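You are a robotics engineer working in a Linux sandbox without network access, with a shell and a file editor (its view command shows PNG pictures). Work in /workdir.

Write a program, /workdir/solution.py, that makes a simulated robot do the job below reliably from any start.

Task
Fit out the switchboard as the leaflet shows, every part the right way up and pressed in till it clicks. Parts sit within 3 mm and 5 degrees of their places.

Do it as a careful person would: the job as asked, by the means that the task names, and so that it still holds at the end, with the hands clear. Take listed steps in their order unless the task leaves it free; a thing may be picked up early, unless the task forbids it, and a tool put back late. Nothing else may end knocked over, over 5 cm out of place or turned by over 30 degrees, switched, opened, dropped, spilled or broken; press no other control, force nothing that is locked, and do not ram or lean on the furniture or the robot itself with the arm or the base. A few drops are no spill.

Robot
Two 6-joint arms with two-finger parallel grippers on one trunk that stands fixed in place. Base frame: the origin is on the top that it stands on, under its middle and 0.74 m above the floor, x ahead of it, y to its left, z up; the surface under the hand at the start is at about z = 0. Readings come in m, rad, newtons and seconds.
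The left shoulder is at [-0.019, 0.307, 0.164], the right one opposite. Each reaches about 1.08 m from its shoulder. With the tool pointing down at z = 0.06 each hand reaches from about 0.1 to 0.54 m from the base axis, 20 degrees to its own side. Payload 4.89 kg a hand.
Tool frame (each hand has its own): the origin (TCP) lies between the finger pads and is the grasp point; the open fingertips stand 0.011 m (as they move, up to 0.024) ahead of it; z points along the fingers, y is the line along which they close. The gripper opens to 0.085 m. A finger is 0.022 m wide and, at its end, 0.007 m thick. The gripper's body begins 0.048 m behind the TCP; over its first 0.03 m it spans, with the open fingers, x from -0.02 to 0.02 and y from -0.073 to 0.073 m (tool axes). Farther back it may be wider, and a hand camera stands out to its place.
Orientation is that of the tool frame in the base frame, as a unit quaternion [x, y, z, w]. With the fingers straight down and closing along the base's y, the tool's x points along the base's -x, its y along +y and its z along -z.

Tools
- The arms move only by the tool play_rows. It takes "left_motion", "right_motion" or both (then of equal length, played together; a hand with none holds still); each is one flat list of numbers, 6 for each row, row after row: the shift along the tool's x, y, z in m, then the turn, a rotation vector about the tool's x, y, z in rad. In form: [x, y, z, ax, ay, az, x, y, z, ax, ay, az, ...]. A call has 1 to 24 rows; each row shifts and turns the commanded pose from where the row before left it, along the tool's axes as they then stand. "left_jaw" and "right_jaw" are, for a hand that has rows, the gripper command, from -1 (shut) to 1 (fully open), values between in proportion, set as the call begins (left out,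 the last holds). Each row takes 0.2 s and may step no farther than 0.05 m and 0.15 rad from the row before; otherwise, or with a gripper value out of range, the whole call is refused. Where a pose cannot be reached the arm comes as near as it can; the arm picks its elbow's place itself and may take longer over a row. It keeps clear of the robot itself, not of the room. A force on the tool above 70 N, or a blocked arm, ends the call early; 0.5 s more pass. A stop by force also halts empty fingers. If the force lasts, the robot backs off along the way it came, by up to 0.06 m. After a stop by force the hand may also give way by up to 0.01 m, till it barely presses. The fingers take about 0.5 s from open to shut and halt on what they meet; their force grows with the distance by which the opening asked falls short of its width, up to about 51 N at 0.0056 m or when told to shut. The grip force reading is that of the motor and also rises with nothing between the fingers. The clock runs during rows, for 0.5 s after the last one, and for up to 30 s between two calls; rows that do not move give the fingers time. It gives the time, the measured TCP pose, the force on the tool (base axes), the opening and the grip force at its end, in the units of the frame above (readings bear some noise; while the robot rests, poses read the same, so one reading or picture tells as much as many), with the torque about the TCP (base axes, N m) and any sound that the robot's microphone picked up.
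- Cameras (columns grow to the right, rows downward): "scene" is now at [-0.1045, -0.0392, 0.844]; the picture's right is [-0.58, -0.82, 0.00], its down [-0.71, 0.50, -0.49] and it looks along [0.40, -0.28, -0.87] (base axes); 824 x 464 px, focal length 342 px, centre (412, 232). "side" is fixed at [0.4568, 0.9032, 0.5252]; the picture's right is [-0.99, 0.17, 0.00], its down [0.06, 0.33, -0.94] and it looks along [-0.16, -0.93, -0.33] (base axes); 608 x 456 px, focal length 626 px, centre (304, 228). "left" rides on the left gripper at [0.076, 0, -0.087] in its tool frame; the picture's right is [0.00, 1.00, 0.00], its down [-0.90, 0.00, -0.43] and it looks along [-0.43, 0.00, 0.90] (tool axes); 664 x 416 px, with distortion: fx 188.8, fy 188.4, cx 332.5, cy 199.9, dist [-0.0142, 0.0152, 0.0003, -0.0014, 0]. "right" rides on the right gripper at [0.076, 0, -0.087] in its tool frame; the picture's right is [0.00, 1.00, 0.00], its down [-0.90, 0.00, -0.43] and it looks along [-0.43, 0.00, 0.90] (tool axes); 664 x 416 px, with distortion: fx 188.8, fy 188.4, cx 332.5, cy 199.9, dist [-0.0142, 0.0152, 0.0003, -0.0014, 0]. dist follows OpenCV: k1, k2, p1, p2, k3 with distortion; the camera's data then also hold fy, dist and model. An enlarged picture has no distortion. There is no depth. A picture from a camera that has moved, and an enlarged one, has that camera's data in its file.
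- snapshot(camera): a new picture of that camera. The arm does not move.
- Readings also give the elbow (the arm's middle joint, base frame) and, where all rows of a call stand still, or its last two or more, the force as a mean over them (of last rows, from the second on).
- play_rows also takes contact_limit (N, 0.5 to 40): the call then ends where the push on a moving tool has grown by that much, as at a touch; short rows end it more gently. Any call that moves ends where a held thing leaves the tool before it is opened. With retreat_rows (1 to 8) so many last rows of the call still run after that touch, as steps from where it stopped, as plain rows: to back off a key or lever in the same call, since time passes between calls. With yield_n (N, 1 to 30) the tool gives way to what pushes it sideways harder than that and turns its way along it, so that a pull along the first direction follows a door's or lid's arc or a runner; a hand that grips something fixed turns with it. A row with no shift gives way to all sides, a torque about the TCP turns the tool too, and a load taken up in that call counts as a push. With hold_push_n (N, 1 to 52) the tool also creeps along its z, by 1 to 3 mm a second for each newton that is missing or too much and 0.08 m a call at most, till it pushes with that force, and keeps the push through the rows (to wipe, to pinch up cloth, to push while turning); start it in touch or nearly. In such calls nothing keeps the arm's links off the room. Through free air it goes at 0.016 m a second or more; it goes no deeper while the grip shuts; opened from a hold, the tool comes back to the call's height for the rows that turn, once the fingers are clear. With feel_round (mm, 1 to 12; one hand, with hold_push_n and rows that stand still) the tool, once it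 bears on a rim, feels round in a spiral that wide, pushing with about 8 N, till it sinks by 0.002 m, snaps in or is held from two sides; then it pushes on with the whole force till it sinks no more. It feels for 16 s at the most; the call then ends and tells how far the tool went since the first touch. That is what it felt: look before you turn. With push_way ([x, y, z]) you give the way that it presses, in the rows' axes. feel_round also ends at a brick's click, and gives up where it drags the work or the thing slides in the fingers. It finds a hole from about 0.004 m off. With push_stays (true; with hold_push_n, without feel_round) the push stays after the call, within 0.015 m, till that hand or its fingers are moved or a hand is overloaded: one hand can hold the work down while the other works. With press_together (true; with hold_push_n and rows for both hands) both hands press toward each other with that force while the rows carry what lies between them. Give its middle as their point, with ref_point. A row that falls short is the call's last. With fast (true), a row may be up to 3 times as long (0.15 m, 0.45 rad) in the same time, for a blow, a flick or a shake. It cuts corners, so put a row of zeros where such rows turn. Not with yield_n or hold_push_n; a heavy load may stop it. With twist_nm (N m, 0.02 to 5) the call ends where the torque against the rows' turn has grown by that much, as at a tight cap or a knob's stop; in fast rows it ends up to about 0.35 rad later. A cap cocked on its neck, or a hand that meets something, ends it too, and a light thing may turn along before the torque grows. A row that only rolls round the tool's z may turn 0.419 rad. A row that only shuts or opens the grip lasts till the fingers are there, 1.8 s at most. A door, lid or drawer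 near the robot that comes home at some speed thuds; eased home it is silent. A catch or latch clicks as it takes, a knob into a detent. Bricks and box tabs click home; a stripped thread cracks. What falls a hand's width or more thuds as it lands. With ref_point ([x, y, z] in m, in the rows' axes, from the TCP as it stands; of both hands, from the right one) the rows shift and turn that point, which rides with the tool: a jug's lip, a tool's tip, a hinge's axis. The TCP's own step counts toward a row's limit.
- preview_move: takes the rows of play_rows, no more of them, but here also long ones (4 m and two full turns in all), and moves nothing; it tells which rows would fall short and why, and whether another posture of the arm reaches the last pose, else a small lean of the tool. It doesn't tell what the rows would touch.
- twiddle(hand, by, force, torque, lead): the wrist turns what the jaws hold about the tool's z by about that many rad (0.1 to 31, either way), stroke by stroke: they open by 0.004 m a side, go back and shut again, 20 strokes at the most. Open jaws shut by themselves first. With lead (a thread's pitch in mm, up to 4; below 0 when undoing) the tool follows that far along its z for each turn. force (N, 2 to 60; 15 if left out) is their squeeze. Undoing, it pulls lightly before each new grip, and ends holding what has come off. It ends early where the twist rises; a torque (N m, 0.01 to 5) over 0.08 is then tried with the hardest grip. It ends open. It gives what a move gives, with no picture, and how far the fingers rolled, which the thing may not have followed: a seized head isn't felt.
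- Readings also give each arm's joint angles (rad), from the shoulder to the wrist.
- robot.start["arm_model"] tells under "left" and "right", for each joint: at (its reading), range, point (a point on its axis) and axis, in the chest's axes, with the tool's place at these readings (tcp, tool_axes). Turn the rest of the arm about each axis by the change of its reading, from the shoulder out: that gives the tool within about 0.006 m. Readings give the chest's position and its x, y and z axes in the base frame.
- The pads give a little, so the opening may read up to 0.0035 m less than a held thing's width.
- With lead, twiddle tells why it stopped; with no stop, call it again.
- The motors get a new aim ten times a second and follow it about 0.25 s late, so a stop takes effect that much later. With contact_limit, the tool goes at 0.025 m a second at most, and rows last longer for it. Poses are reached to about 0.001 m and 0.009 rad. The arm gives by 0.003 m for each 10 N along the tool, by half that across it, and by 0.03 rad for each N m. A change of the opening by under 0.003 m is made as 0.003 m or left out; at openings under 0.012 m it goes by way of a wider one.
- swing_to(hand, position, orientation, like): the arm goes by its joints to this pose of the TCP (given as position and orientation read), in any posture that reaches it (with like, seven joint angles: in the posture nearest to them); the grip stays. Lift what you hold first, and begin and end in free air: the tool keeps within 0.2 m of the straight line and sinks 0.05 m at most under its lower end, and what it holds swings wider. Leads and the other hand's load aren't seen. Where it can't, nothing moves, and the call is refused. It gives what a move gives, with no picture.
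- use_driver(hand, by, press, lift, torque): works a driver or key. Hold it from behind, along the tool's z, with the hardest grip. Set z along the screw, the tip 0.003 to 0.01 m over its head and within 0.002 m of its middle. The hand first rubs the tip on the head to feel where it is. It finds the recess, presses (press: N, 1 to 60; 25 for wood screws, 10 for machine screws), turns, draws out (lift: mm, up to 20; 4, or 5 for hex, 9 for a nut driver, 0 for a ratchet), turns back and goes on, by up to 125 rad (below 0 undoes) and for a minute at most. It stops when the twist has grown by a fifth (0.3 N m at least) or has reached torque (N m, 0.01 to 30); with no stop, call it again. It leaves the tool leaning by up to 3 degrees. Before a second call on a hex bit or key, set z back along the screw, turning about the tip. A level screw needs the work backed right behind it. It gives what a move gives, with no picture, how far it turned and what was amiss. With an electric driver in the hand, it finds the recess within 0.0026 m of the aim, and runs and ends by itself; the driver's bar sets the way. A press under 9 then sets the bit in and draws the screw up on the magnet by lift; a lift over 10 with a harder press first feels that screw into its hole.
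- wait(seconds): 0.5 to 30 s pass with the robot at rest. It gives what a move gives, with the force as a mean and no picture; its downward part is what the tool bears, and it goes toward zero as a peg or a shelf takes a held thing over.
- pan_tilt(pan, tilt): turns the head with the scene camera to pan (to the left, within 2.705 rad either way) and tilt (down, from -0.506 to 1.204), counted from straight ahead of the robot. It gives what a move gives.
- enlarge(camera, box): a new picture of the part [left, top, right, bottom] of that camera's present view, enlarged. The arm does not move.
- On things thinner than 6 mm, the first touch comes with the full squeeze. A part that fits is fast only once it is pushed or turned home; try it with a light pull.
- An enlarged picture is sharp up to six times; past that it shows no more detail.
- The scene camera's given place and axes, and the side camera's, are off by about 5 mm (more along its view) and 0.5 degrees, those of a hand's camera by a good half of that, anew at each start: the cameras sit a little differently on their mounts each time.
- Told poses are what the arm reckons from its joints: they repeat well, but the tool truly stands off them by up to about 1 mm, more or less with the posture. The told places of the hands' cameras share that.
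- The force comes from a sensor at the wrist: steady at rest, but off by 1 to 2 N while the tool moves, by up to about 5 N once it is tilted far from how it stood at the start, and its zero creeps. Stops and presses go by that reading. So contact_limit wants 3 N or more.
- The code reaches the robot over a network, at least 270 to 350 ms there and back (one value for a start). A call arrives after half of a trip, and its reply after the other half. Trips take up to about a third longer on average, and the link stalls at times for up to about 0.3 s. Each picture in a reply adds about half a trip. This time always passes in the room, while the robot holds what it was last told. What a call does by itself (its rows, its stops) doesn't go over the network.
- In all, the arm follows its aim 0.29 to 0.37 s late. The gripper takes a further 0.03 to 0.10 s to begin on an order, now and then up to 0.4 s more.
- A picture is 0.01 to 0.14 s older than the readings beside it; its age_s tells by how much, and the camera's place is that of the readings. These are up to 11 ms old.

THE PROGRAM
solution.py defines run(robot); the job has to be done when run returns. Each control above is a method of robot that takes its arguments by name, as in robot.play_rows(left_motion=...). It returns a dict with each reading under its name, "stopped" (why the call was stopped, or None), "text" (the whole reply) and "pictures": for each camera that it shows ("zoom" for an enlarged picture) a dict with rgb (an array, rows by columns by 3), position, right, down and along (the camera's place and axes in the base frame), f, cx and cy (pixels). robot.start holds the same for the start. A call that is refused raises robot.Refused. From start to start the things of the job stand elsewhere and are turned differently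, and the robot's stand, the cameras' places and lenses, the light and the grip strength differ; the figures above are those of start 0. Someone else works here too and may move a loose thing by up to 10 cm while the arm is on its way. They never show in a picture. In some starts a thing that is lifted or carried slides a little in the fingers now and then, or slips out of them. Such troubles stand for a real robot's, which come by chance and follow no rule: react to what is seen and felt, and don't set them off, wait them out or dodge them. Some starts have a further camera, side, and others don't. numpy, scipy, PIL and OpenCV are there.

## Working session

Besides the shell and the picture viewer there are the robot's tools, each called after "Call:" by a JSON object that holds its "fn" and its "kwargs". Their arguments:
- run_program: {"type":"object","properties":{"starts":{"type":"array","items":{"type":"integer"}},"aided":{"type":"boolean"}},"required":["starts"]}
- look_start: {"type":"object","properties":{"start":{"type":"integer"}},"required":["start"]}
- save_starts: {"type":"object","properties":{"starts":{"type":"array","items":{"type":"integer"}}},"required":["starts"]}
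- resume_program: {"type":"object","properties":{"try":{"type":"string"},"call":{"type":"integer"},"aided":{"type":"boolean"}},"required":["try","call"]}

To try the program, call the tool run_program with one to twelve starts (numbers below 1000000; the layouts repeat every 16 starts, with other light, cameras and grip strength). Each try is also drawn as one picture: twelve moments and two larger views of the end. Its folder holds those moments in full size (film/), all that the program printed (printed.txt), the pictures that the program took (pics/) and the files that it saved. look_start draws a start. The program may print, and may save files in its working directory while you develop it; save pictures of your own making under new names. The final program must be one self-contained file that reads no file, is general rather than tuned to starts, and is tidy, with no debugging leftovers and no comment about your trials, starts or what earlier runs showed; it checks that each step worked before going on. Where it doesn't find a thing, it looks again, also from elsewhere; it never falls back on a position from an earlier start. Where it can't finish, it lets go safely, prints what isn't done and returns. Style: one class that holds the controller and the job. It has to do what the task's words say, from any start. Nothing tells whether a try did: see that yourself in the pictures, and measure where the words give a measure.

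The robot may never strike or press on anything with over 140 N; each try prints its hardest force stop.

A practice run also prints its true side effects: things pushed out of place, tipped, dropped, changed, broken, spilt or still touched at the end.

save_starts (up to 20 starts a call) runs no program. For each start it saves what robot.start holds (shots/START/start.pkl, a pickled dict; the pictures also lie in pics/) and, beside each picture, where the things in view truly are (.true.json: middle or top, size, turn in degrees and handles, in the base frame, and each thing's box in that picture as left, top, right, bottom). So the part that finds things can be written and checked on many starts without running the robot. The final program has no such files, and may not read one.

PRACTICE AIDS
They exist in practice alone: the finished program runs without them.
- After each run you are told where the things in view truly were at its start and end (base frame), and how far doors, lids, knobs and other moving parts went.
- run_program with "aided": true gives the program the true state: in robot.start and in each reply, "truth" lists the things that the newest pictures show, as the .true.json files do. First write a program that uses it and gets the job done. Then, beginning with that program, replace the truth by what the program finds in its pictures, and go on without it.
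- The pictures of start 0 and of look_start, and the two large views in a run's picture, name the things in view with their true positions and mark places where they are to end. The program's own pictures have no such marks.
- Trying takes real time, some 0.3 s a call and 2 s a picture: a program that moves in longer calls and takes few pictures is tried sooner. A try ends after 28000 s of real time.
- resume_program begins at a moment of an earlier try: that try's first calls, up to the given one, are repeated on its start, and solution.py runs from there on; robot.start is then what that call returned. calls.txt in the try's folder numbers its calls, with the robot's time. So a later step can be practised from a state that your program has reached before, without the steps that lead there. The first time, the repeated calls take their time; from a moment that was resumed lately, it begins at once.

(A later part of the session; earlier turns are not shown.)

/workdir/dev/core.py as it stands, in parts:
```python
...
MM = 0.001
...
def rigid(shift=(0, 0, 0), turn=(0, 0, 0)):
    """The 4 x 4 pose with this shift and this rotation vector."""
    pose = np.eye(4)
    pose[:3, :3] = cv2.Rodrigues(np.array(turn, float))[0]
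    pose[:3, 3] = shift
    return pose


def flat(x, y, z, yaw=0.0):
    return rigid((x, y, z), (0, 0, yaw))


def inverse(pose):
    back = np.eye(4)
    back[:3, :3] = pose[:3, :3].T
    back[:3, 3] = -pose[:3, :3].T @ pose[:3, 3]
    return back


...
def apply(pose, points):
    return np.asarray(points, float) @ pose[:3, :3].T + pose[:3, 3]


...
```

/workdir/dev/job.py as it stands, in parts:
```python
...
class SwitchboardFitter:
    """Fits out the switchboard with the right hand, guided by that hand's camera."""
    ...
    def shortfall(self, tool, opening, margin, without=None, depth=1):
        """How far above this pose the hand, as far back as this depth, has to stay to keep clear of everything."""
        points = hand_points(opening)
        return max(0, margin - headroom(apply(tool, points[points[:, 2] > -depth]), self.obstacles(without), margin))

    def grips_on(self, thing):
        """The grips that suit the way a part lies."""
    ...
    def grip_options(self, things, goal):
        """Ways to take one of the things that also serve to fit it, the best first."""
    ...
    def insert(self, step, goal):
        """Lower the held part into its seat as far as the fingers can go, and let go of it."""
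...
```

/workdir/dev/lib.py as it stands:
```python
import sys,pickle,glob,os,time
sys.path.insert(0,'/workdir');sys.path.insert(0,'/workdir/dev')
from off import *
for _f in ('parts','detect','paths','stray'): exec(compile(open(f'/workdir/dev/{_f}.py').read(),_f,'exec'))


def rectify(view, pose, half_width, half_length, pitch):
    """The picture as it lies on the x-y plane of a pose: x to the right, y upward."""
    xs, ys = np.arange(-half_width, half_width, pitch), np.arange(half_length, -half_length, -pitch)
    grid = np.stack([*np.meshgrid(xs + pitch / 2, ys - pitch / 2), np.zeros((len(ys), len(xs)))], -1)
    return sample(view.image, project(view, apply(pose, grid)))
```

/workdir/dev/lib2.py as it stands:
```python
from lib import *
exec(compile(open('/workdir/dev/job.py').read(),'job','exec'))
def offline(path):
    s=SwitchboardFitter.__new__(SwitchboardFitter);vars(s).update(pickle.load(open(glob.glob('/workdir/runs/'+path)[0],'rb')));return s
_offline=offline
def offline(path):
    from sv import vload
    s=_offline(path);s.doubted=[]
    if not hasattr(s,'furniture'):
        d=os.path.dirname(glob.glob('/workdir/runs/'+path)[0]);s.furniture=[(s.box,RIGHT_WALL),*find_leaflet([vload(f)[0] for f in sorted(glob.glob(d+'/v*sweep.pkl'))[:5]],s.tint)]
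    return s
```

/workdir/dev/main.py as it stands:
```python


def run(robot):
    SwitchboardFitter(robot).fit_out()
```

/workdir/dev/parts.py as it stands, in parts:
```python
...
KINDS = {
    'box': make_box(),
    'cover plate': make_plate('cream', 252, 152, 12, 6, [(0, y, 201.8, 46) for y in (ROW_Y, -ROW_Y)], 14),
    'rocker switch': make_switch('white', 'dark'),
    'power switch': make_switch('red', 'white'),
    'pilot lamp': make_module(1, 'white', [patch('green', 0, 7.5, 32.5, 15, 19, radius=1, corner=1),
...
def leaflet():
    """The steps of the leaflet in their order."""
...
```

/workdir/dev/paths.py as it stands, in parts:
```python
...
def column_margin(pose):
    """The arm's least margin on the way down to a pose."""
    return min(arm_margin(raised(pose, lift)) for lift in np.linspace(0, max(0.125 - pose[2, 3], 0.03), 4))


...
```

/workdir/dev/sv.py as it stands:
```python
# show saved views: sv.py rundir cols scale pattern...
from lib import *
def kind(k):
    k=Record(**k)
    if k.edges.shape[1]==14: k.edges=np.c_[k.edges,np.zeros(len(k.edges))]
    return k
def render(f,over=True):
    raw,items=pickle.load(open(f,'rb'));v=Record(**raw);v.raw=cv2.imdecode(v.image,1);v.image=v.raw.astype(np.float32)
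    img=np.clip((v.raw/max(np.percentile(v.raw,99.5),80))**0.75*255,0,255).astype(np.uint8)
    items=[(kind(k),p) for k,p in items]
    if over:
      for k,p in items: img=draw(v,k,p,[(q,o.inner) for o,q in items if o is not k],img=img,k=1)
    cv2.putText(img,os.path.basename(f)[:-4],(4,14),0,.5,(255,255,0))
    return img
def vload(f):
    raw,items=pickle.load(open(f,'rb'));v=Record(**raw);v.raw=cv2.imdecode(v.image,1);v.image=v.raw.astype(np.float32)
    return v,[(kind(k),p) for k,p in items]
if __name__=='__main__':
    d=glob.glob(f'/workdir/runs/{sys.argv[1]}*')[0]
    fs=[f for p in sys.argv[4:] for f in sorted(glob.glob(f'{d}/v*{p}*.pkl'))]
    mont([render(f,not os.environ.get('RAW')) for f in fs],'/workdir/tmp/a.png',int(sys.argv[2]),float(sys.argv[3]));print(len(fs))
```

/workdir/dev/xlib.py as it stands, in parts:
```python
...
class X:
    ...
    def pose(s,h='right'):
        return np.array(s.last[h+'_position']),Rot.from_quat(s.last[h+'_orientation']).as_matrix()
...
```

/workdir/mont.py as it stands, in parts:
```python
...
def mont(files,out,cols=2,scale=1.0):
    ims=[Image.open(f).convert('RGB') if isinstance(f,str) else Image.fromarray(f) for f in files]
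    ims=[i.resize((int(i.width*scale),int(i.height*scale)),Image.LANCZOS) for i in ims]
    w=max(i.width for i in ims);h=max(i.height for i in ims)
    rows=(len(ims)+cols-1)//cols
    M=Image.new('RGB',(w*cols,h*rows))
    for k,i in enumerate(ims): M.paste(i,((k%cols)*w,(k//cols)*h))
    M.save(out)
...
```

Call:
{"fn": "run_program", "kwargs": {"starts": [0,2,4,7,12,14], "aided": true}}

```text
start 0: the program ran to its end; ended at 1120 s after 477 calls; force stops 0; side effects: none; picture: runs/039_start0/film.png
truly, at the start (base frame, m): grid frame middle [0.339, -0.131, 0.007], turned -87.0 degrees; pilot lamp module middle [0.121, -0.626, 0.016], turned -66.0 degrees; rocker switch module middle [0.213, -0.243, 0.017], turned -90.0 degrees; rocker switch module middle [0.221, -0.738, 0.017], turned -107.0 degrees; rocker switch module middle [0.141, -0.127, 0.017], turned -95.0 degrees; bell push module middle [0.139, -0.085, 0.017], turned -80.0 degrees; fan regulator module middle [0.121, -0.007, 0.02], turned -86.0 degrees; dimmer module middle [0.167, 0.064, 0.02], turned -90.0 degrees; power switch module middle [0.202, -0.82, 0.017], turned -76.0 degrees; socket module middle [0.141, -0.744, 0.015], turned -120.0 degrees; rocker switch module middle [0.197, -0.628, 0.017], turned -63.0 degrees; rocker switch module middle [0.205, -0.089, 0.017], turned -114.0 degrees; charging port module middle [0.138, -0.194, 0.015], turned -74.0 degrees; power switch module middle [0.188, -0.684, 0.017], turned -95.0 degrees; socket module middle [0.283, -0.899, 0.015], turned -123.0 degrees; cover plate middle [0.344, -0.688, 0.006], turned -91.0 degrees
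truly, at the end (base frame, m): grid frame middle [0.359, -0.264, 0.045], turned -95.0 degrees; pilot lamp module middle [0.121, -0.626, 0.016], turned -66.0 degrees; rocker switch module middle [0.213, -0.243, 0.017], turned -90.0 degrees; rocker switch module middle [0.221, -0.738, 0.017], turned -107.0 degrees; rocker switch module middle [0.141, -0.127, 0.017], turned -95.0 degrees; bell push module middle [0.139, -0.085, 0.017], turned -80.0 degrees; fan regulator module middle [0.121, -0.007, 0.02], turned -86.0 degrees; dimmer module middle [0.167, 0.064, 0.02], turned -90.0 degrees; power switch module middle [0.202, -0.82, 0.017], turned -76.0 degrees; socket module middle [0.141, -0.744, 0.015], turned -120.0 degrees; rocker switch module middle [0.197, -0.628, 0.017], turned -63.0 degrees; rocker switch module middle [0.205, -0.089, 0.017], turned -114.0 degrees; charging port module middle [0.138, -0.194, 0.015], turned -74.0 degrees; power switch module middle [0.188, -0.684, 0.017], turned -95.0 degrees; socket module middle [0.283, -0.899, 0.015], turned -123.0 degrees; cover plate middle [0.344, -0.688, 0.006], turned -91.0 degrees
grid frame: dropped on purpose.
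grid frame: it lies out of reach.
grid frame: it lies out of reach.
grid frame: it lies out of reach.
grid frame: it lies out of reach.
grid frame: it lies out of reach.
grid frame: it lies out of reach.
grid frame: it lies out of reach.
grid frame: it lies out of reach.
grid frame: it lies out of reach.
grid frame: it lies out of reach.
grid frame: it lies out of reach.
GIVING UP the grid frame would not go in
fitted 0

start 2: the program ran to its end; ended at 1165 s after 477 calls; force stops 0; side effects: none; picture: runs/039_start2/film.png
truly, at the start (base frame, m): grid frame middle [0.359, -0.117, 0.007], turned -82.0 degrees; pilot lamp module middle [0.089, -0.541, 0.016], turned -80.0 degrees; rocker switch module middle [0.2, -0.177, 0.017], turned -95.0 degrees; rocker switch module middle [0.15, -0.672, 0.017], turned -97.0 degrees; rocker switch module middle [0.225, -0.137, 0.017], turned -87.0 degrees; bell push module middle [0.142, -0.089, 0.017], turned -127.0 degrees; fan regulator module middle [0.165, 0.07, 0.02], turned -115.0 degrees; dimmer module middle [0.296, 0.058, 0.02], turned -104.0 degrees; power switch module middle [0.162, -0.745, 0.017], turned -63.0 degrees; socket module middle [0.172, -0.898, 0.015], turned -66.0 degrees; rocker switch module middle [0.212, -0.608, 0.017], turned -53.0 degrees; rocker switch module middle [0.208, -0.055, 0.017], turned -58.0 degrees; charging port module middle [0.137, -0.23, 0.015], turned -66.0 degrees; power switch module middle [0.214, -0.686, 0.017], turned -85.0 degrees; socket module middle [0.295, -0.876, 0.015], turned -105.0 degrees; cover plate middle [0.37, -0.667, 0.006], turned -82.0 degrees
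truly, at the end (base frame, m): grid frame middle [0.36, -0.309, 0.054], turned -91.0 degrees; pilot lamp module middle [0.089, -0.541, 0.016], turned -80.0 degrees; rocker switch module middle [0.2, -0.177, 0.017], turned -95.0 degrees; rocker switch module middle [0.15, -0.672, 0.017], turned -97.0 degrees; rocker switch module middle [0.225, -0.137, 0.017], turned -87.0 degrees; bell push module middle [0.142, -0.089, 0.017], turned -127.0 degrees; fan regulator module middle [0.165, 0.07, 0.02], turned -115.0 degrees; dimmer module middle [0.296, 0.058, 0.02], turned -104.0 degrees; power switch module middle [0.162, -0.745, 0.017], turned -63.0 degrees; socket module middle [0.172, -0.898, 0.015], turned -66.0 degrees; rocker switch module middle [0.212, -0.608, 0.017], turned -53.0 degrees; rocker switch module middle [0.208, -0.055, 0.017], turned -58.0 degrees; charging port module middle [0.137, -0.23, 0.015], turned -66.0 degrees; power switch module middle [0.214, -0.686, 0.017], turned -85.0 degrees; socket module middle [0.295, -0.876, 0.015], turned -105.0 degrees; cover plate middle [0.37, -0.667, 0.006], turned -82.0 degrees
grid frame: dropped on purpose.
grid frame: it lies out of reach.
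grid frame: it lies out of reach.
grid frame: it lies out of reach.
grid frame: it lies out of reach.
grid frame: it lies out of reach.
grid frame: it lies out of reach.
grid frame: it lies out of reach.
grid frame: it lies out of reach.
grid frame: it lies out of reach.
grid frame: it lies out of reach.
grid frame: it lies out of reach.
GIVING UP the grid frame would not go in
fitted 0

start 4: the program ran to its end; ended at 1130 s after 490 calls; force stops 0; side effects: none; picture: runs/039_start4/film.png
truly, at the start (base frame, m): grid frame middle [0.334, -0.214, 0.007], turned -85.0 degrees; pilot lamp module middle [0.093, -0.681, 0.016], turned -98.0 degrees; rocker switch module middle [0.205, -0.283, 0.017], turned -75.0 degrees; rocker switch module middle [0.131, -0.775, 0.017], turned -102.0 degrees; rocker switch module middle [0.151, -0.212, 0.017], turned -112.0 degrees; bell push module middle [0.114, -0.125, 0.017], turned -52.0 degrees; fan regulator module middle [0.134, -0.023, 0.02], turned -108.0 degrees; dimmer module middle [0.242, -0.019, 0.02], turned -57.0 degrees; power switch module middle [0.229, -0.832, 0.017], turned -98.0 degrees; socket module middle [0.076, -0.856, 0.015], turned -84.0 degrees; rocker switch module middle [0.167, -0.672, 0.017], turned -56.0 degrees; rocker switch module middle [0.212, -0.14, 0.017], turned -110.0 degrees; charging port module middle [0.116, -0.292, 0.015], turned -85.0 degrees; power switch module middle [0.258, -0.759, 0.017], turned -102.0 degrees; socket module middle [0.279, -0.889, 0.015], turned -100.0 degrees; cover plate middle [0.423, -0.781, 0.006], turned -86.0 degrees
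truly, at the end (base frame, m): grid frame middle [0.296, -0.428, 0.058], turned -89.0 degrees; pilot lamp module middle [0.093, -0.681, 0.016], turned -98.0 degrees; rocker switch module middle [0.205, -0.283, 0.017], turned -75.0 degrees; rocker switch module middle [0.131, -0.775, 0.017], turned -102.0 degrees; rocker switch module middle [0.151, -0.212, 0.017], turned -112.0 degrees; bell push module middle [0.114, -0.125, 0.017], turned -52.0 degrees; fan regulator module middle [0.134, -0.023, 0.02], turned -108.0 degrees; dimmer module middle [0.242, -0.019, 0.02], turned -57.0 degrees; power switch module middle [0.229, -0.832, 0.017], turned -98.0 degrees; socket module middle [0.076, -0.856, 0.015], turned -84.0 degrees; rocker switch module middle [0.167, -0.672, 0.017], turned -56.0 degrees; rocker switch module middle [0.212, -0.14, 0.017], turned -110.0 degrees; charging port module middle [0.116, -0.292, 0.015], turned -85.0 degrees; power switch module middle [0.258, -0.759, 0.017], turned -102.0 degrees; socket module middle [0.279, -0.889, 0.015], turned -100.0 degrees; cover plate middle [0.423, -0.781, 0.006], turned -86.0 degrees
grid frame: dropped on purpose.
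grid frame: dropped on purpose.
grid frame: it lies out of reach.
grid frame: it lies out of reach.
grid frame: it lies out of reach.
grid frame: it lies out of reach.
grid frame: it lies out of reach.
grid frame: it lies out of reach.
grid frame: it lies out of reach.
grid frame: it lies out of reach.
grid frame: it lies out of reach.
grid frame: the hand fell short.
GIVING UP the grid frame would not go in
fitted 0

start 7: the program ran to its end; ended at 1819 s after 1108 calls; force stops 0; side effects: none; picture: runs/039_start7/film.png
truly, at the start (base frame, m): grid frame middle [0.357, -0.164, 0.007], turned -77.0 degrees; pilot lamp module middle [0.119, -0.636, 0.016], turned -95.0 degrees; rocker switch module middle [0.209, -0.228, 0.017], turned -119.0 degrees; rocker switch module middle [0.148, -0.777, 0.017], turned -107.0 degrees; rocker switch module middle [0.144, -0.166, 0.017], turned -97.0 degrees; bell push module middle [0.194, -0.063, 0.017], turned -87.0 degrees; fan regulator module middle [0.096, -0.042, 0.02], turned -57.0 degrees; dimmer module middle [0.198, -0.004, 0.02], turned -81.0 degrees; power switch module middle [0.156, -0.862, 0.017], turned -110.0 degrees; socket module middle [0.163, -0.919, 0.015], turned -91.0 degrees; rocker switch module middle [0.099, -0.54, 0.017], turned -80.0 degrees; rocker switch module middle [0.188, -0.118, 0.017], turned -85.0 degrees; charging port module middle [0.121, -0.222, 0.015], turned -110.0 degrees; power switch module middle [0.24, -0.723, 0.017], turned -67.0 degrees; socket module middle [0.275, -0.955, 0.015], turned -64.0 degrees; cover plate middle [0.368, -0.736, 0.006], turned -86.0 degrees
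truly, at the end (base frame, m): grid frame middle [0.273, -0.45, 0.051], turned -90.0 degrees; pilot lamp module middle [0.303, -0.361, 0.052], turned -90.0 degrees; rocker switch module middle [0.243, -0.428, 0.053], turned -90.0 degrees; rocker switch module middle [0.303, -0.428, 0.053], turned -90.0 degrees; rocker switch module middle [0.303, -0.405, 0.053], turned -90.0 degrees; bell push module middle [0.303, -0.45, 0.053], turned -90.0 degrees; fan regulator module middle [0.303, -0.484, 0.056], turned -90.0 degrees; dimmer module middle [0.303, -0.528, 0.056], turned -90.0 degrees; power switch module middle [0.243, -0.361, 0.053], turned -89.0 degrees; socket module middle [0.243, -0.394, 0.051], turned -90.0 degrees; rocker switch module middle [0.243, -0.45, 0.053], turned -90.0 degrees; rocker switch module middle [0.303, -0.383, 0.053], turned -90.0 degrees; charging port module middle [0.243, -0.472, 0.051], turned -89.0 degrees; power switch module middle [0.243, -0.495, 0.053], turned -90.0 degrees; socket module middle [0.243, -0.528, 0.051], turned -90.0 degrees; cover plate middle [0.368, -0.521, 0.055], turned -92.0 degrees
grid frame: dropped on purpose.
grid frame: dropped on purpose.
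grid frame: it did not go home.
grid frame: it did not go home.
cover plate: dropped on purpose.
cover plate: it lies out of reach.
cover plate: it lies out of reach.
cover plate: it lies out of reach.
cover plate: it lies out of reach.
cover plate: it lies out of reach.
cover plate: it lies out of reach.
cover plate: it lies out of reach.
cover plate: it lies out of reach.
cover plate: it lies out of reach.
cover plate: it lies out of reach.
cover plate: it lies out of reach.
GIVING UP the cover plate would not go in
fitted 15

start 12: the program ran to its end; ended at 1144 s after 497 calls; force stops 0; side effects: none; picture: runs/039_start12/film.png
truly, at the start (base frame, m): grid frame middle [0.363, -0.11, 0.007], turned -89.0 degrees; pilot lamp module middle [0.151, -0.552, 0.016], turned -93.0 degrees; rocker switch module middle [0.144, -0.266, 0.017], turned -70.0 degrees; rocker switch module middle [0.1, -0.746, 0.017], turned -87.0 degrees; rocker switch module middle [0.187, -0.218, 0.017], turned -85.0 degrees; bell push module middle [0.225, 0.008, 0.017], turned -92.0 degrees; fan regulator module middle [0.145, -0.013, 0.02], turned -81.0 degrees; dimmer module middle [0.257, 0.065, 0.02], turned -115.0 degrees; power switch module middle [0.181, -0.824, 0.017], turned -78.0 degrees; socket module middle [0.185, -0.894, 0.015], turned -115.0 degrees; rocker switch module middle [0.209, -0.618, 0.017], turned -116.0 degrees; rocker switch module middle [0.167, -0.082, 0.017], turned -94.0 degrees; charging port module middle [0.108, -0.175, 0.015], turned -115.0 degrees; power switch module middle [0.1, -0.683, 0.017], turned -117.0 degrees; socket module middle [0.285, -0.892, 0.015], turned -115.0 degrees; cover plate middle [0.367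, -0.673, 0.006], turned -91.0 degrees
truly, at the end (base frame, m): grid frame middle [0.303, -0.328, 0.058], turned -92.0 degrees; pilot lamp module middle [0.151, -0.552, 0.016], turned -93.0 degrees; rocker switch module middle [0.144, -0.266, 0.017], turned -70.0 degrees; rocker switch module middle [0.1, -0.746, 0.017], turned -87.0 degrees; rocker switch module middle [0.187, -0.218, 0.017], turned -85.0 degrees; bell push module middle [0.225, 0.008, 0.017], turned -92.0 degrees; fan regulator module middle [0.145, -0.013, 0.02], turned -81.0 degrees; dimmer module middle [0.257, 0.065, 0.02], turned -115.0 degrees; power switch module middle [0.181, -0.824, 0.017], turned -78.0 degrees; socket module middle [0.185, -0.894, 0.015], turned -115.0 degrees; rocker switch module middle [0.209, -0.618, 0.017], turned -116.0 degrees; rocker switch module middle [0.167, -0.082, 0.017], turned -94.0 degrees; charging port module middle [0.108, -0.175, 0.015], turned -115.0 degrees; power switch module middle [0.1, -0.683, 0.017], turned -117.0 degrees; socket module middle [0.285, -0.892, 0.015], turned -115.0 degrees; cover plate middle [0.367, -0.673, 0.006], turned -91.0 degrees
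grid frame: dropped on purpose.
grid frame: dropped on purpose.
grid frame: it lies out of reach.
grid frame: it lies out of reach.
grid frame: it lies out of reach.
grid frame: it lies out of reach.
grid frame: it lies out of reach.
grid frame: it lies out of reach.
grid frame: it lies out of reach.
grid frame: it lies out of reach.
grid frame: it lies out of reach.
grid frame: it lies out of reach.
GIVING UP the grid frame would not go in
fitted 0

start 14: the program ran to its end; ended at 1109 s after 477 calls; force stops 0; side effects: none; picture: runs/039_start14/film.png
truly, at the start (base frame, m): grid frame middle [0.339, -0.159, 0.007], turned -88.0 degrees; pilot lamp module middle [0.108, -0.559, 0.016], turned -106.0 degrees; rocker switch module middle [0.206, -0.285, 0.017], turned -65.0 degrees; rocker switch module middle [0.108, -0.718, 0.017], turned -91.0 degrees; rocker switch module middle [0.211, -0.155, 0.017], turned -103.0 degrees; bell push module middle [0.164, -0.065, 0.017], turned -77.0 degrees; fan regulator module middle [0.083, -0.11, 0.02], turned -89.0 degrees; dimmer module middle [0.281, 0.038, 0.02], turned -110.0 degrees; power switch module middle [0.205, -0.807, 0.017], turned -75.0 degrees; socket module middle [0.1, -0.78, 0.015], turned -116.0 degrees; rocker switch module middle [0.136, -0.619, 0.017], turned -106.0 degrees; rocker switch module middle [0.158, -0.108, 0.017], turned -92.0 degrees; charging port module middle [0.219, -0.206, 0.015], turned -107.0 degrees; power switch module middle [0.205, -0.708, 0.017], turned -66.0 degrees; socket module middle [0.197, -0.901, 0.015], turned -123.0 degrees; cover plate middle [0.343, -0.735, 0.006], turned -90.0 degrees
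truly, at the end (base frame, m): grid frame middle [0.36, -0.315, 0.046], turned -92.0 degrees; pilot lamp module middle [0.108, -0.559, 0.016], turned -106.0 degrees; rocker switch module middle [0.206, -0.285, 0.017], turned -65.0 degrees; rocker switch module middle [0.108, -0.718, 0.017], turned -91.0 degrees; rocker switch module middle [0.211, -0.155, 0.017], turned -103.0 degrees; bell push module middle [0.164, -0.065, 0.017], turned -77.0 degrees; fan regulator module middle [0.083, -0.11, 0.02], turned -89.0 degrees; dimmer module middle [0.281, 0.038, 0.02], turned -110.0 degrees; power switch module middle [0.205, -0.807, 0.017], turned -75.0 degrees; socket module middle [0.1, -0.78, 0.015], turned -116.0 degrees; rocker switch module middle [0.136, -0.619, 0.017], turned -106.0 degrees; rocker switch module middle [0.158, -0.108, 0.017], turned -92.0 degrees; charging port module middle [0.219, -0.206, 0.015], turned -107.0 degrees; power switch module middle [0.205, -0.708, 0.017], turned -66.0 degrees; socket module middle [0.197, -0.901, 0.015], turned -123.0 degrees; cover plate middle [0.343, -0.735, 0.006], turned -90.0 degrees
grid frame: dropped on purpose.
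grid frame: it lies out of reach.
grid frame: it lies out of reach.
grid frame: it lies out of reach.
grid frame: it lies out of reach.
grid frame: it lies out of reach.
grid frame: it lies out of reach.
grid frame: it lies out of reach.
grid frame: it lies out of reach.
grid frame: it lies out of reach.
grid frame: it lies out of reach.
grid frame: it lies out of reach.
GIVING UP the grid frame would not go in
fitted 0
```

```bash
cd /workdir/dev; for s in 0 2 4 7 12 14; do echo "--- $s"; grep -E "DROP|leaning|preview|TROUBLE|\] loose|mount" ../runs/039_start$s/log.txt | cut -c1-190 | head -$([ $s = 7 ] && echo 16 || echo 9); done; ls ../runs/039_start0 | grep -v "^v0"
```

```text
--- 0
[29 39] mount [ 3.2   0.79  1.79  0.63  1.86 -0.76] box [  273.13  -400.34     0.47     0.      -0.   -1571.27] 0.99
[43 79] DROP grid frame [ 343.13 -270.73   85.  ]
[46 83] TROUBLE dropped on purpose
[85 171] leaning [ 343.07 -270.74   35.  ] 3 [ 357.64 -265.32   38.97] [0.18 0.22 0.96] 0.69 2962
[85 171] TROUBLE it lies out of reach
[124 266] leaning [ 357.64 -265.32   35.  ] 3 [ 357.61 -265.17   39.05] [0.18 0.22 0.96] 0.68 2928
[124 266] TROUBLE it lies out of reach
[163 363] leaning [ 357.61 -265.17   35.  ] 3 [ 357.51 -265.06   38.72] [0.18 0.22 0.96] 0.68 2939
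[163 363] TROUBLE it lies out of reach
--- 2
[29 40] mount [ 0.77  0.14 -0.4  -6.24 -0.54  4.4 ] box [  272.4   -399.4     -0.37    -0.       0.   -1571.01] 0.99
[43 84] DROP grid frame [ 342.4  -319.73   85.  ]
[46 88] TROUBLE dropped on purpose
[85 180] leaning [ 342.39 -319.72   35.  ] 3 [ 357.93 -310.67   47.38] [0.23 0.27 0.94] 0.66 2718
[85 180] TROUBLE it lies out of reach
[124 278] leaning [ 357.93 -310.67   35.  ] 3 [ 357.87 -310.86   47.79] [0.23 0.27 0.94] 0.67 2715
[124 278] TROUBLE it lies out of reach
[163 376] leaning [ 357.87 -310.86   35.  ] 3 [ 357.95 -310.52   47.51] [0.24 0.27 0.93] 0.67 2722
[163 376] TROUBLE it lies out of reach
--- 4
[29 38] mount [ 1.23 -0.94  3.42 -2.51 -1.11  2.92] box [  272.81  -500.13     0.22     0.      -0.   -1571.55] 0.99
[43 77] DROP grid frame [ 342.81 -322.41   85.  ]
[46 81] TROUBLE dropped on purpose
[85 169] leaning [ 342.83 -322.45   35.  ] 3 [ 344.92 -323.24   33.06] [0.16 0.19 0.97] 0.67 2738
[102 204] DROP grid frame [ 293.14 -430.13   71.29]
[105 208] TROUBLE dropped on purpose
[144 295] leaning [ 293.27 -430.12   35.  ] 3 [ 295.15 -428.92   51.  ] [0.09 0.06 0.99] 0.67 2775
[144 295] TROUBLE it lies out of reach
[183 389] leaning [ 295.15 -428.92   35.  ] 3 [ 295.11 -428.79   51.12] [0.09 0.05 0.99] 0.68 2897
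--- 7
[29 42] mount [ 4.38 -3.76  4.07  2.98 -4.09 -1.22] box [  272.95  -450.15     0.19    -0.      -0.   -1573.82] 0.99
[43 82] DROP grid frame [ 342.95 -291.88   85.  ]
[46 87] TROUBLE dropped on purpose
[85 178] leaning [ 343.   -291.89   35.  ] 3 [ 345.4  -284.17   35.85] [0.08 0.27 0.96] 0.7 2957
[99 206] DROP grid frame [ 342.95 -312.94   85.  ]
[102 210] TROUBLE dropped on purpose
[141 300] leaning [ 343.01 -312.93   35.  ] 3 [ 352.02 -306.82   39.05] [0.13 0.26 0.96] 0.65 2521
[173 352] loose [ -0.13  -1.47   5.6  -68.74   1.14  -1.76] [0.84 0.83 0.48 0.34 0.35 0.24 0.21 0.84 0.41 0.79 0.83 0.46 0.47 0.49 0.83] 0.87
[177 360] TROUBLE it did not go home
[200 393] loose [ 0.4   1.57  5.57 68.93  1.92  0.89] [0.44 0.46 0.8  0.47 0.24 0.29 0.18 0.4  0.57 0.46 0.46 0.4  0.8  0.34 0.34] 0.84
[204 400] TROUBLE it did not go home
[227 434] loose [-0.12 -0.28  1.49 -0.81  1.86  0.75] [0.82 0.82 0.35 0.3  0.22 0.2  0.18 0.82 0.49 0.82 0.82 0.44 0.49 0.44 0.75] 0.86
[255 477] loose [ 0.29  0.17  1.14 -3.38 -3.29 -0.91] [1.   1.   0.67 0.4  0.4  0.31 0.25 0.22] 1.46
[286 524] loose [-0.3  -0.03  1.2  -3.09  3.33 -4.85] [0.82 0.81 0.49 0.47 0.38 0.29 0.21 0.2 ] 1.24
[314 568] loose [-0.12 -0.17  1.39  3.78  6.99  4.34] [0.91 0.91 0.46 0.34 0.34 0.18 0.19 0.24] 1.34
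[343 614] loose [-0.13 -0.09  1.51  4.49 -5.66  2.34] [0.89 0.89 0.21 0.37 0.28 0.27 0.28 0.25] 1.3
--- 12
[29 39] mount [-0.54  3.13  1.37  1.24 -0.97 -1.92] box [  272.02  -399.56     0.43    -0.       0.   -1572.51] 0.99
[43 80] DROP grid frame [ 342.02 -260.02   85.  ]
[46 83] TROUBLE dropped on purpose
[85 172] leaning [ 342.05 -260.06   35.  ] 3 [ 346.25 -256.39   39.96] [0.13 0.26 0.96] 0.7 2833
[102 206] DROP grid frame [ 300.68 -329.58   73.57]
[105 209] TROUBLE dropped on purpose
[144 296] leaning [ 300.69 -329.54   35.  ] 3 [ 301.2  -328.66   51.05] [0.1  0.06 0.99] 0.65 2629
[144 296] TROUBLE it lies out of reach
[183 389] leaning [ 301.2  -328.66   35.  ] 3 [ 301.08 -328.69   50.85] [0.1  0.06 0.99] 0.64 2552
--- 14
[29 38] mount [-2.85 -2.52  2.41  0.37 -1.86 -2.83] box [  272.66  -450.09     0.42    -0.       0.   -1569.67] 0.98
[43 78] DROP grid frame [ 342.66 -322.16   85.  ]
[46 82] TROUBLE dropped on purpose
[85 170] leaning [ 342.69 -322.17   35.  ] 3 [ 357.99 -316.34   38.94] [0.18 0.22 0.96] 0.69 2962
[85 170] TROUBLE it lies out of reach
[124 264] leaning [ 357.99 -316.34   35.  ] 3 [ 358.2  -316.44   38.82] [0.18 0.22 0.96] 0.69 3032
[124 264] TROUBLE it lies out of reach
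[163 360] leaning [ 358.2  -316.44   35.  ] 3 [ 358.13 -316.43   39.18] [0.18 0.22 0.96] 0.71 3151
[163 360] TROUBLE it lies out of reach
calls.txt
film
film.png
log.txt
pics
printed.txt
solution.py
```

```bash
cd /workdir/dev && cat > p14.py <<'E'
from lib2 import *
from sv import vload
import re
def cases(run):
    for d in sorted(glob.glob(f'/workdir/runs/{run}_*')):
        log=open(d+'/log.txt').read()
        b=[float(x) for x in re.search(r'box \[([^\]]*)\]',log).group(1).split()]
        last=None
        for f in sorted(glob.glob(d+'/v*odd.pkl'))[::3]:
            v,items=vload(f);k,p=items[0]
            if last is not None and np.linalg.norm((p-last)[:3,3])<0.004: continue
            last=p
            name='grid frame' if len(k.edges)==len(KINDS['grid frame'].edges) else 'cover plate'
            s=SwitchboardFitter.__new__(SwitchboardFitter)
            s.box=rigid(np.array(b[:3])*MM,np.array(b[3:])*MM);s.steps=leaflet();s.setbacks=0;s.chance=np.random.default_rng(0)
            s.fitted=[] if name=='grid frame' else s.steps[:15];s.furniture=[];s.held=s.placed=None
            thing=Record(name=name,pose=p)
            s.things=[thing,Record(name='phone adaptor',pose=s.box@flat(-.042,.114,.0216)),Record(name='night light',pose=s.box@flat(.042,.114,.0216))]
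            yield os.path.basename(d),f,s,thing,s.box@rigid(s.steps[len(s.fitted)].shift)
if __name__=='__main__':
  for d,f,s,thing,goal in cases('039'):
    out=[]
    for g in s.grips_on(thing)[:8]:
        grasp=thing.pose@g.pose
        out.append('%.0f/%.0f'%(column_margin(grasp)*1e3,s.shortfall(grasp,g.opening,2*MM,thing)*1e3))
    print(d,thing.name,np.round(apply(inverse(s.box),thing.pose[:3,3])*1e3),np.round(thing.pose[:3,2],2),len(s.grip_options([thing],goal)),out)
E
python3 p14.py; python3 - <<'E'
import glob,os
fs=[]
for s,k in ((0,0),(2,0),(4,3),(7,6),(12,3),(14,0)):
    fs.append(sorted(glob.glob(f'/workdir/runs/039_start{s}/v*odd.pkl'))[k+1])
import sys; sys.path.insert(0,'/workdir/dev')
from sv import *
mont([render(f) for f in fs],'/workdir/tmp/a.png',2,0.9)
E
```

```text
039_start0 grid frame [-135.   84.   38.] [0.18 0.22 0.96] 0 ['45/0', '188/0', '46/0', '203/0', '45/0', '155/0']
039_start12 grid frame [-143.   74.   40.] [0.13 0.26 0.96] 2 ['56/0', '179/0', '56/0', '197/0', '55/0', '146/0']
039_start12 grid frame [-71.  29.  51.] [0.1  0.06 0.99] 0 ['-7/6', '86/6', '-3/4', '106/1', '-10/1', '56/4']
039_start14 grid frame [-134.   85.   39.] [0.18 0.22 0.96] 0 ['11/0', '168/0', '8/0', '186/0', '14/0', '132/0']
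039_start2 grid frame [-89.  86.  48.] [0.23 0.27 0.94] 0 ['20/0', '183/0', '16/0', '196/0', '23/0', '155/0']
039_start4 grid frame [-177.   72.   33.] [0.16 0.19 0.97] 2 ['-14/0', '142/0', '-18/0', '168/0', '-9/0', '105/0']
039_start4 grid frame [-71.  22.  51.] [0.09 0.06 0.99] 0 ['65/0', '65/0', '29/0', '94/0', '63/0', '29/0']
039_start7 grid frame [-166.   72.   36.] [0.08 0.27 0.96] 2 ['49/0', '149/0', '49/0', '178/0', '49/0', '115/0']
039_start7 grid frame [-144.   79.   39.] [0.13 0.26 0.96] 2 ['24/0', '156/0', '21/0', '181/0', '26/0', '121/0']
039_start7 cover plate [69. 93. 49.] [ 0.33 -0.2   0.93] 0 ['151/0', '196/0', '162/0', '190/0', '174/0', '184/0', '140/0', '189/0']
```

View /workdir/tmp/a.png

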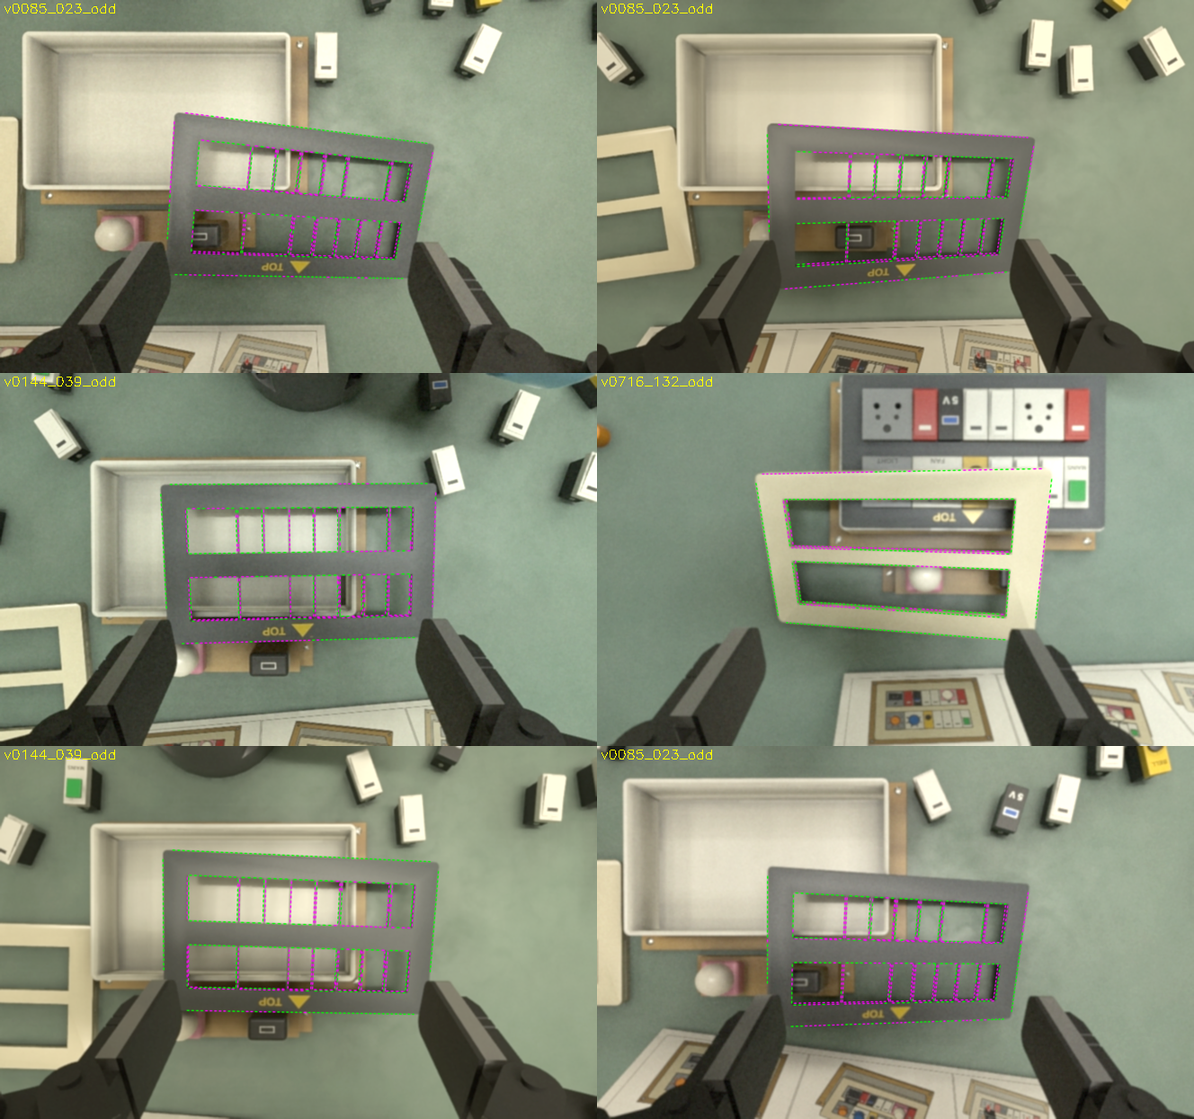

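```bash
cd /workdir/dev; wc -l *.py; cat p14.py; cat build.sh
```

```text
    29 an1.py
    10 b1.py
    30 b2.py
    10 b3.py
    16 b4.py
    10 b5.py
    30 b6.py
    12 b7.py
    23 b8.py
    33 c1.py
    12 c2.py
   282 core.py
    25 d1.py
    23 d2.py
    25 d3.py
   226 detect.py
    29 devtools.py
    26 e1.py
    19 e10.py
     6 e11.py
     9 e12.py
    23 e2.py
    31 e3.py
    15 e4.py
    15 e5.py
    16 e6.py
    16 e7.py
    33 e8.py
    51 e9.py
     4 ed.py
     6 ends.py
     2 full.py
    27 g1.py
   789 job.py
   465 job_026.py
   588 job_028.py
   628 job_030.py
   732 job_032.py
   761 job_037.py
   767 job_038.py
   281 job_old.py
    13 kin.py
    15 l1.py
    17 l2.py
    11 lib.py
    11 lib2.py
    29 m1.py
    11 m10.py
    11 m11.py
    16 m2.py
    11 m3.py
    10 m4.py
    39 m5.py
    33 m6.py
    12 m7.py
    13 m8.py
     6 m9.py
     4 main.py
    82 off.py
    23 p1.py
    19 p10.py
    11 p11.py
     6 p12.py
    10 p13.py
    26 p14.py
    29 p2.py
    16 p3.py
    17 p4.py
    24 p5.py
    23 p6.py
    10 p7.py
    16 p8.py
    16 p9.py
   194 parts.py
   326 paths.py
   250 paths_026.py
   266 paths_028.py
   267 paths_030.py
   325 paths_037.py
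    28 probe1.py
     6 q1.py
     9 q2.py
    13 q3.py
    15 q4.py
     4 q5.py
     8 q6.py
    17 q7.py
    13 q8.py
    35 r1.py
    13 r10.py
    21 r11.py
    21 r12.py
    11 r2.py
    20 r3.py
    18 r4.py
    31 r5.py
    24 r6.py
    12 r7.py
    21 r8.py
    11 r9.py
    30 robot0.py
    15 s1.py
     8 s10.py
     9 s11.py
     6 s12.py
    18 s13.py
    13 s14.py
    16 s15.py
    10 s2.py
    16 s3.py
    16 s4.py
    11 s5.py
    13 s6.py
    15 s7.py
    14 s8.py
    15 s9.py
   147 stray.py
   135 stray_038.py
    21 sv.py
    15 t1.py
    12 t2.py
    10 t3.py
    52 tmp_ed.py
    76 xlib.py
  9397 total
from lib2 import *
from sv import vload
import re
def cases(run):
    for d in sorted(glob.glob(f'/workdir/runs/{run}_*')):
        log=open(d+'/log.txt').read()
        b=[float(x) for x in re.search(r'box \[([^\]]*)\]',log).group(1).split()]
        last=None
        for f in sorted(glob.glob(d+'/v*odd.pkl'))[::3]:
            v,items=vload(f);k,p=items[0]
            if last is not None and np.linalg.norm((p-last)[:3,3])<0.004: continue
            last=p
            name='grid frame' if len(k.edges)==len(KINDS['grid frame'].edges) else 'cover plate'
            s=SwitchboardFitter.__new__(SwitchboardFitter)
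            s.box=rigid(np.array(b[:3])*MM,np.array(b[3:])*MM);s.steps=leaflet();s.setbacks=0;s.chance=np.random.default_rng(0)
            s.fitted=[] if name=='grid frame' else s.steps[:15];s.furniture=[];s.held=s.placed=None
            thing=Record(name=name,pose=p)
            s.things=[thing,Record(name='phone adaptor',pose=s.box@flat(-.042,.114,.0216)),Record(name='night light',pose=s.box@flat(.042,.114,.0216))]
            yield os.path.basename(d),f,s,thing,s.box@rigid(s.steps[len(s.fitted)].shift)
if __name__=='__main__':
  for d,f,s,thing,goal in cases('039'):
    out=[]
    for g in s.grips_on(thing)[:8]:
        grasp=thing.pose@g.pose
        out.append('%.0f/%.0f'%(column_margin(grasp)*1e3,s.shortfall(grasp,g.opening,2*MM,thing)*1e3))
    print(d,thing.name,np.round(apply(inverse(s.box),thing.pose[:3,3])*1e3),np.round(thing.pose[:3,2],2),len(s.grip_options([thing],goal)),out)
#!/bin/bash
# usage: build.sh [tail file]  -> solution.py   (no argument: the final program, without the dev hooks)
cd /workdir/dev
if [ -z "$1" ]; then cat core.py parts.py detect.py paths.py stray.py job.py main.py | grep -vE 'self\.(note|show|save)\(' > ../solution.py; else cat core.py parts.py detect.py paths.py stray.py job.py devtools.py $1 > ../solution.py; fi
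python3 -m py_compile ../solution.py
```

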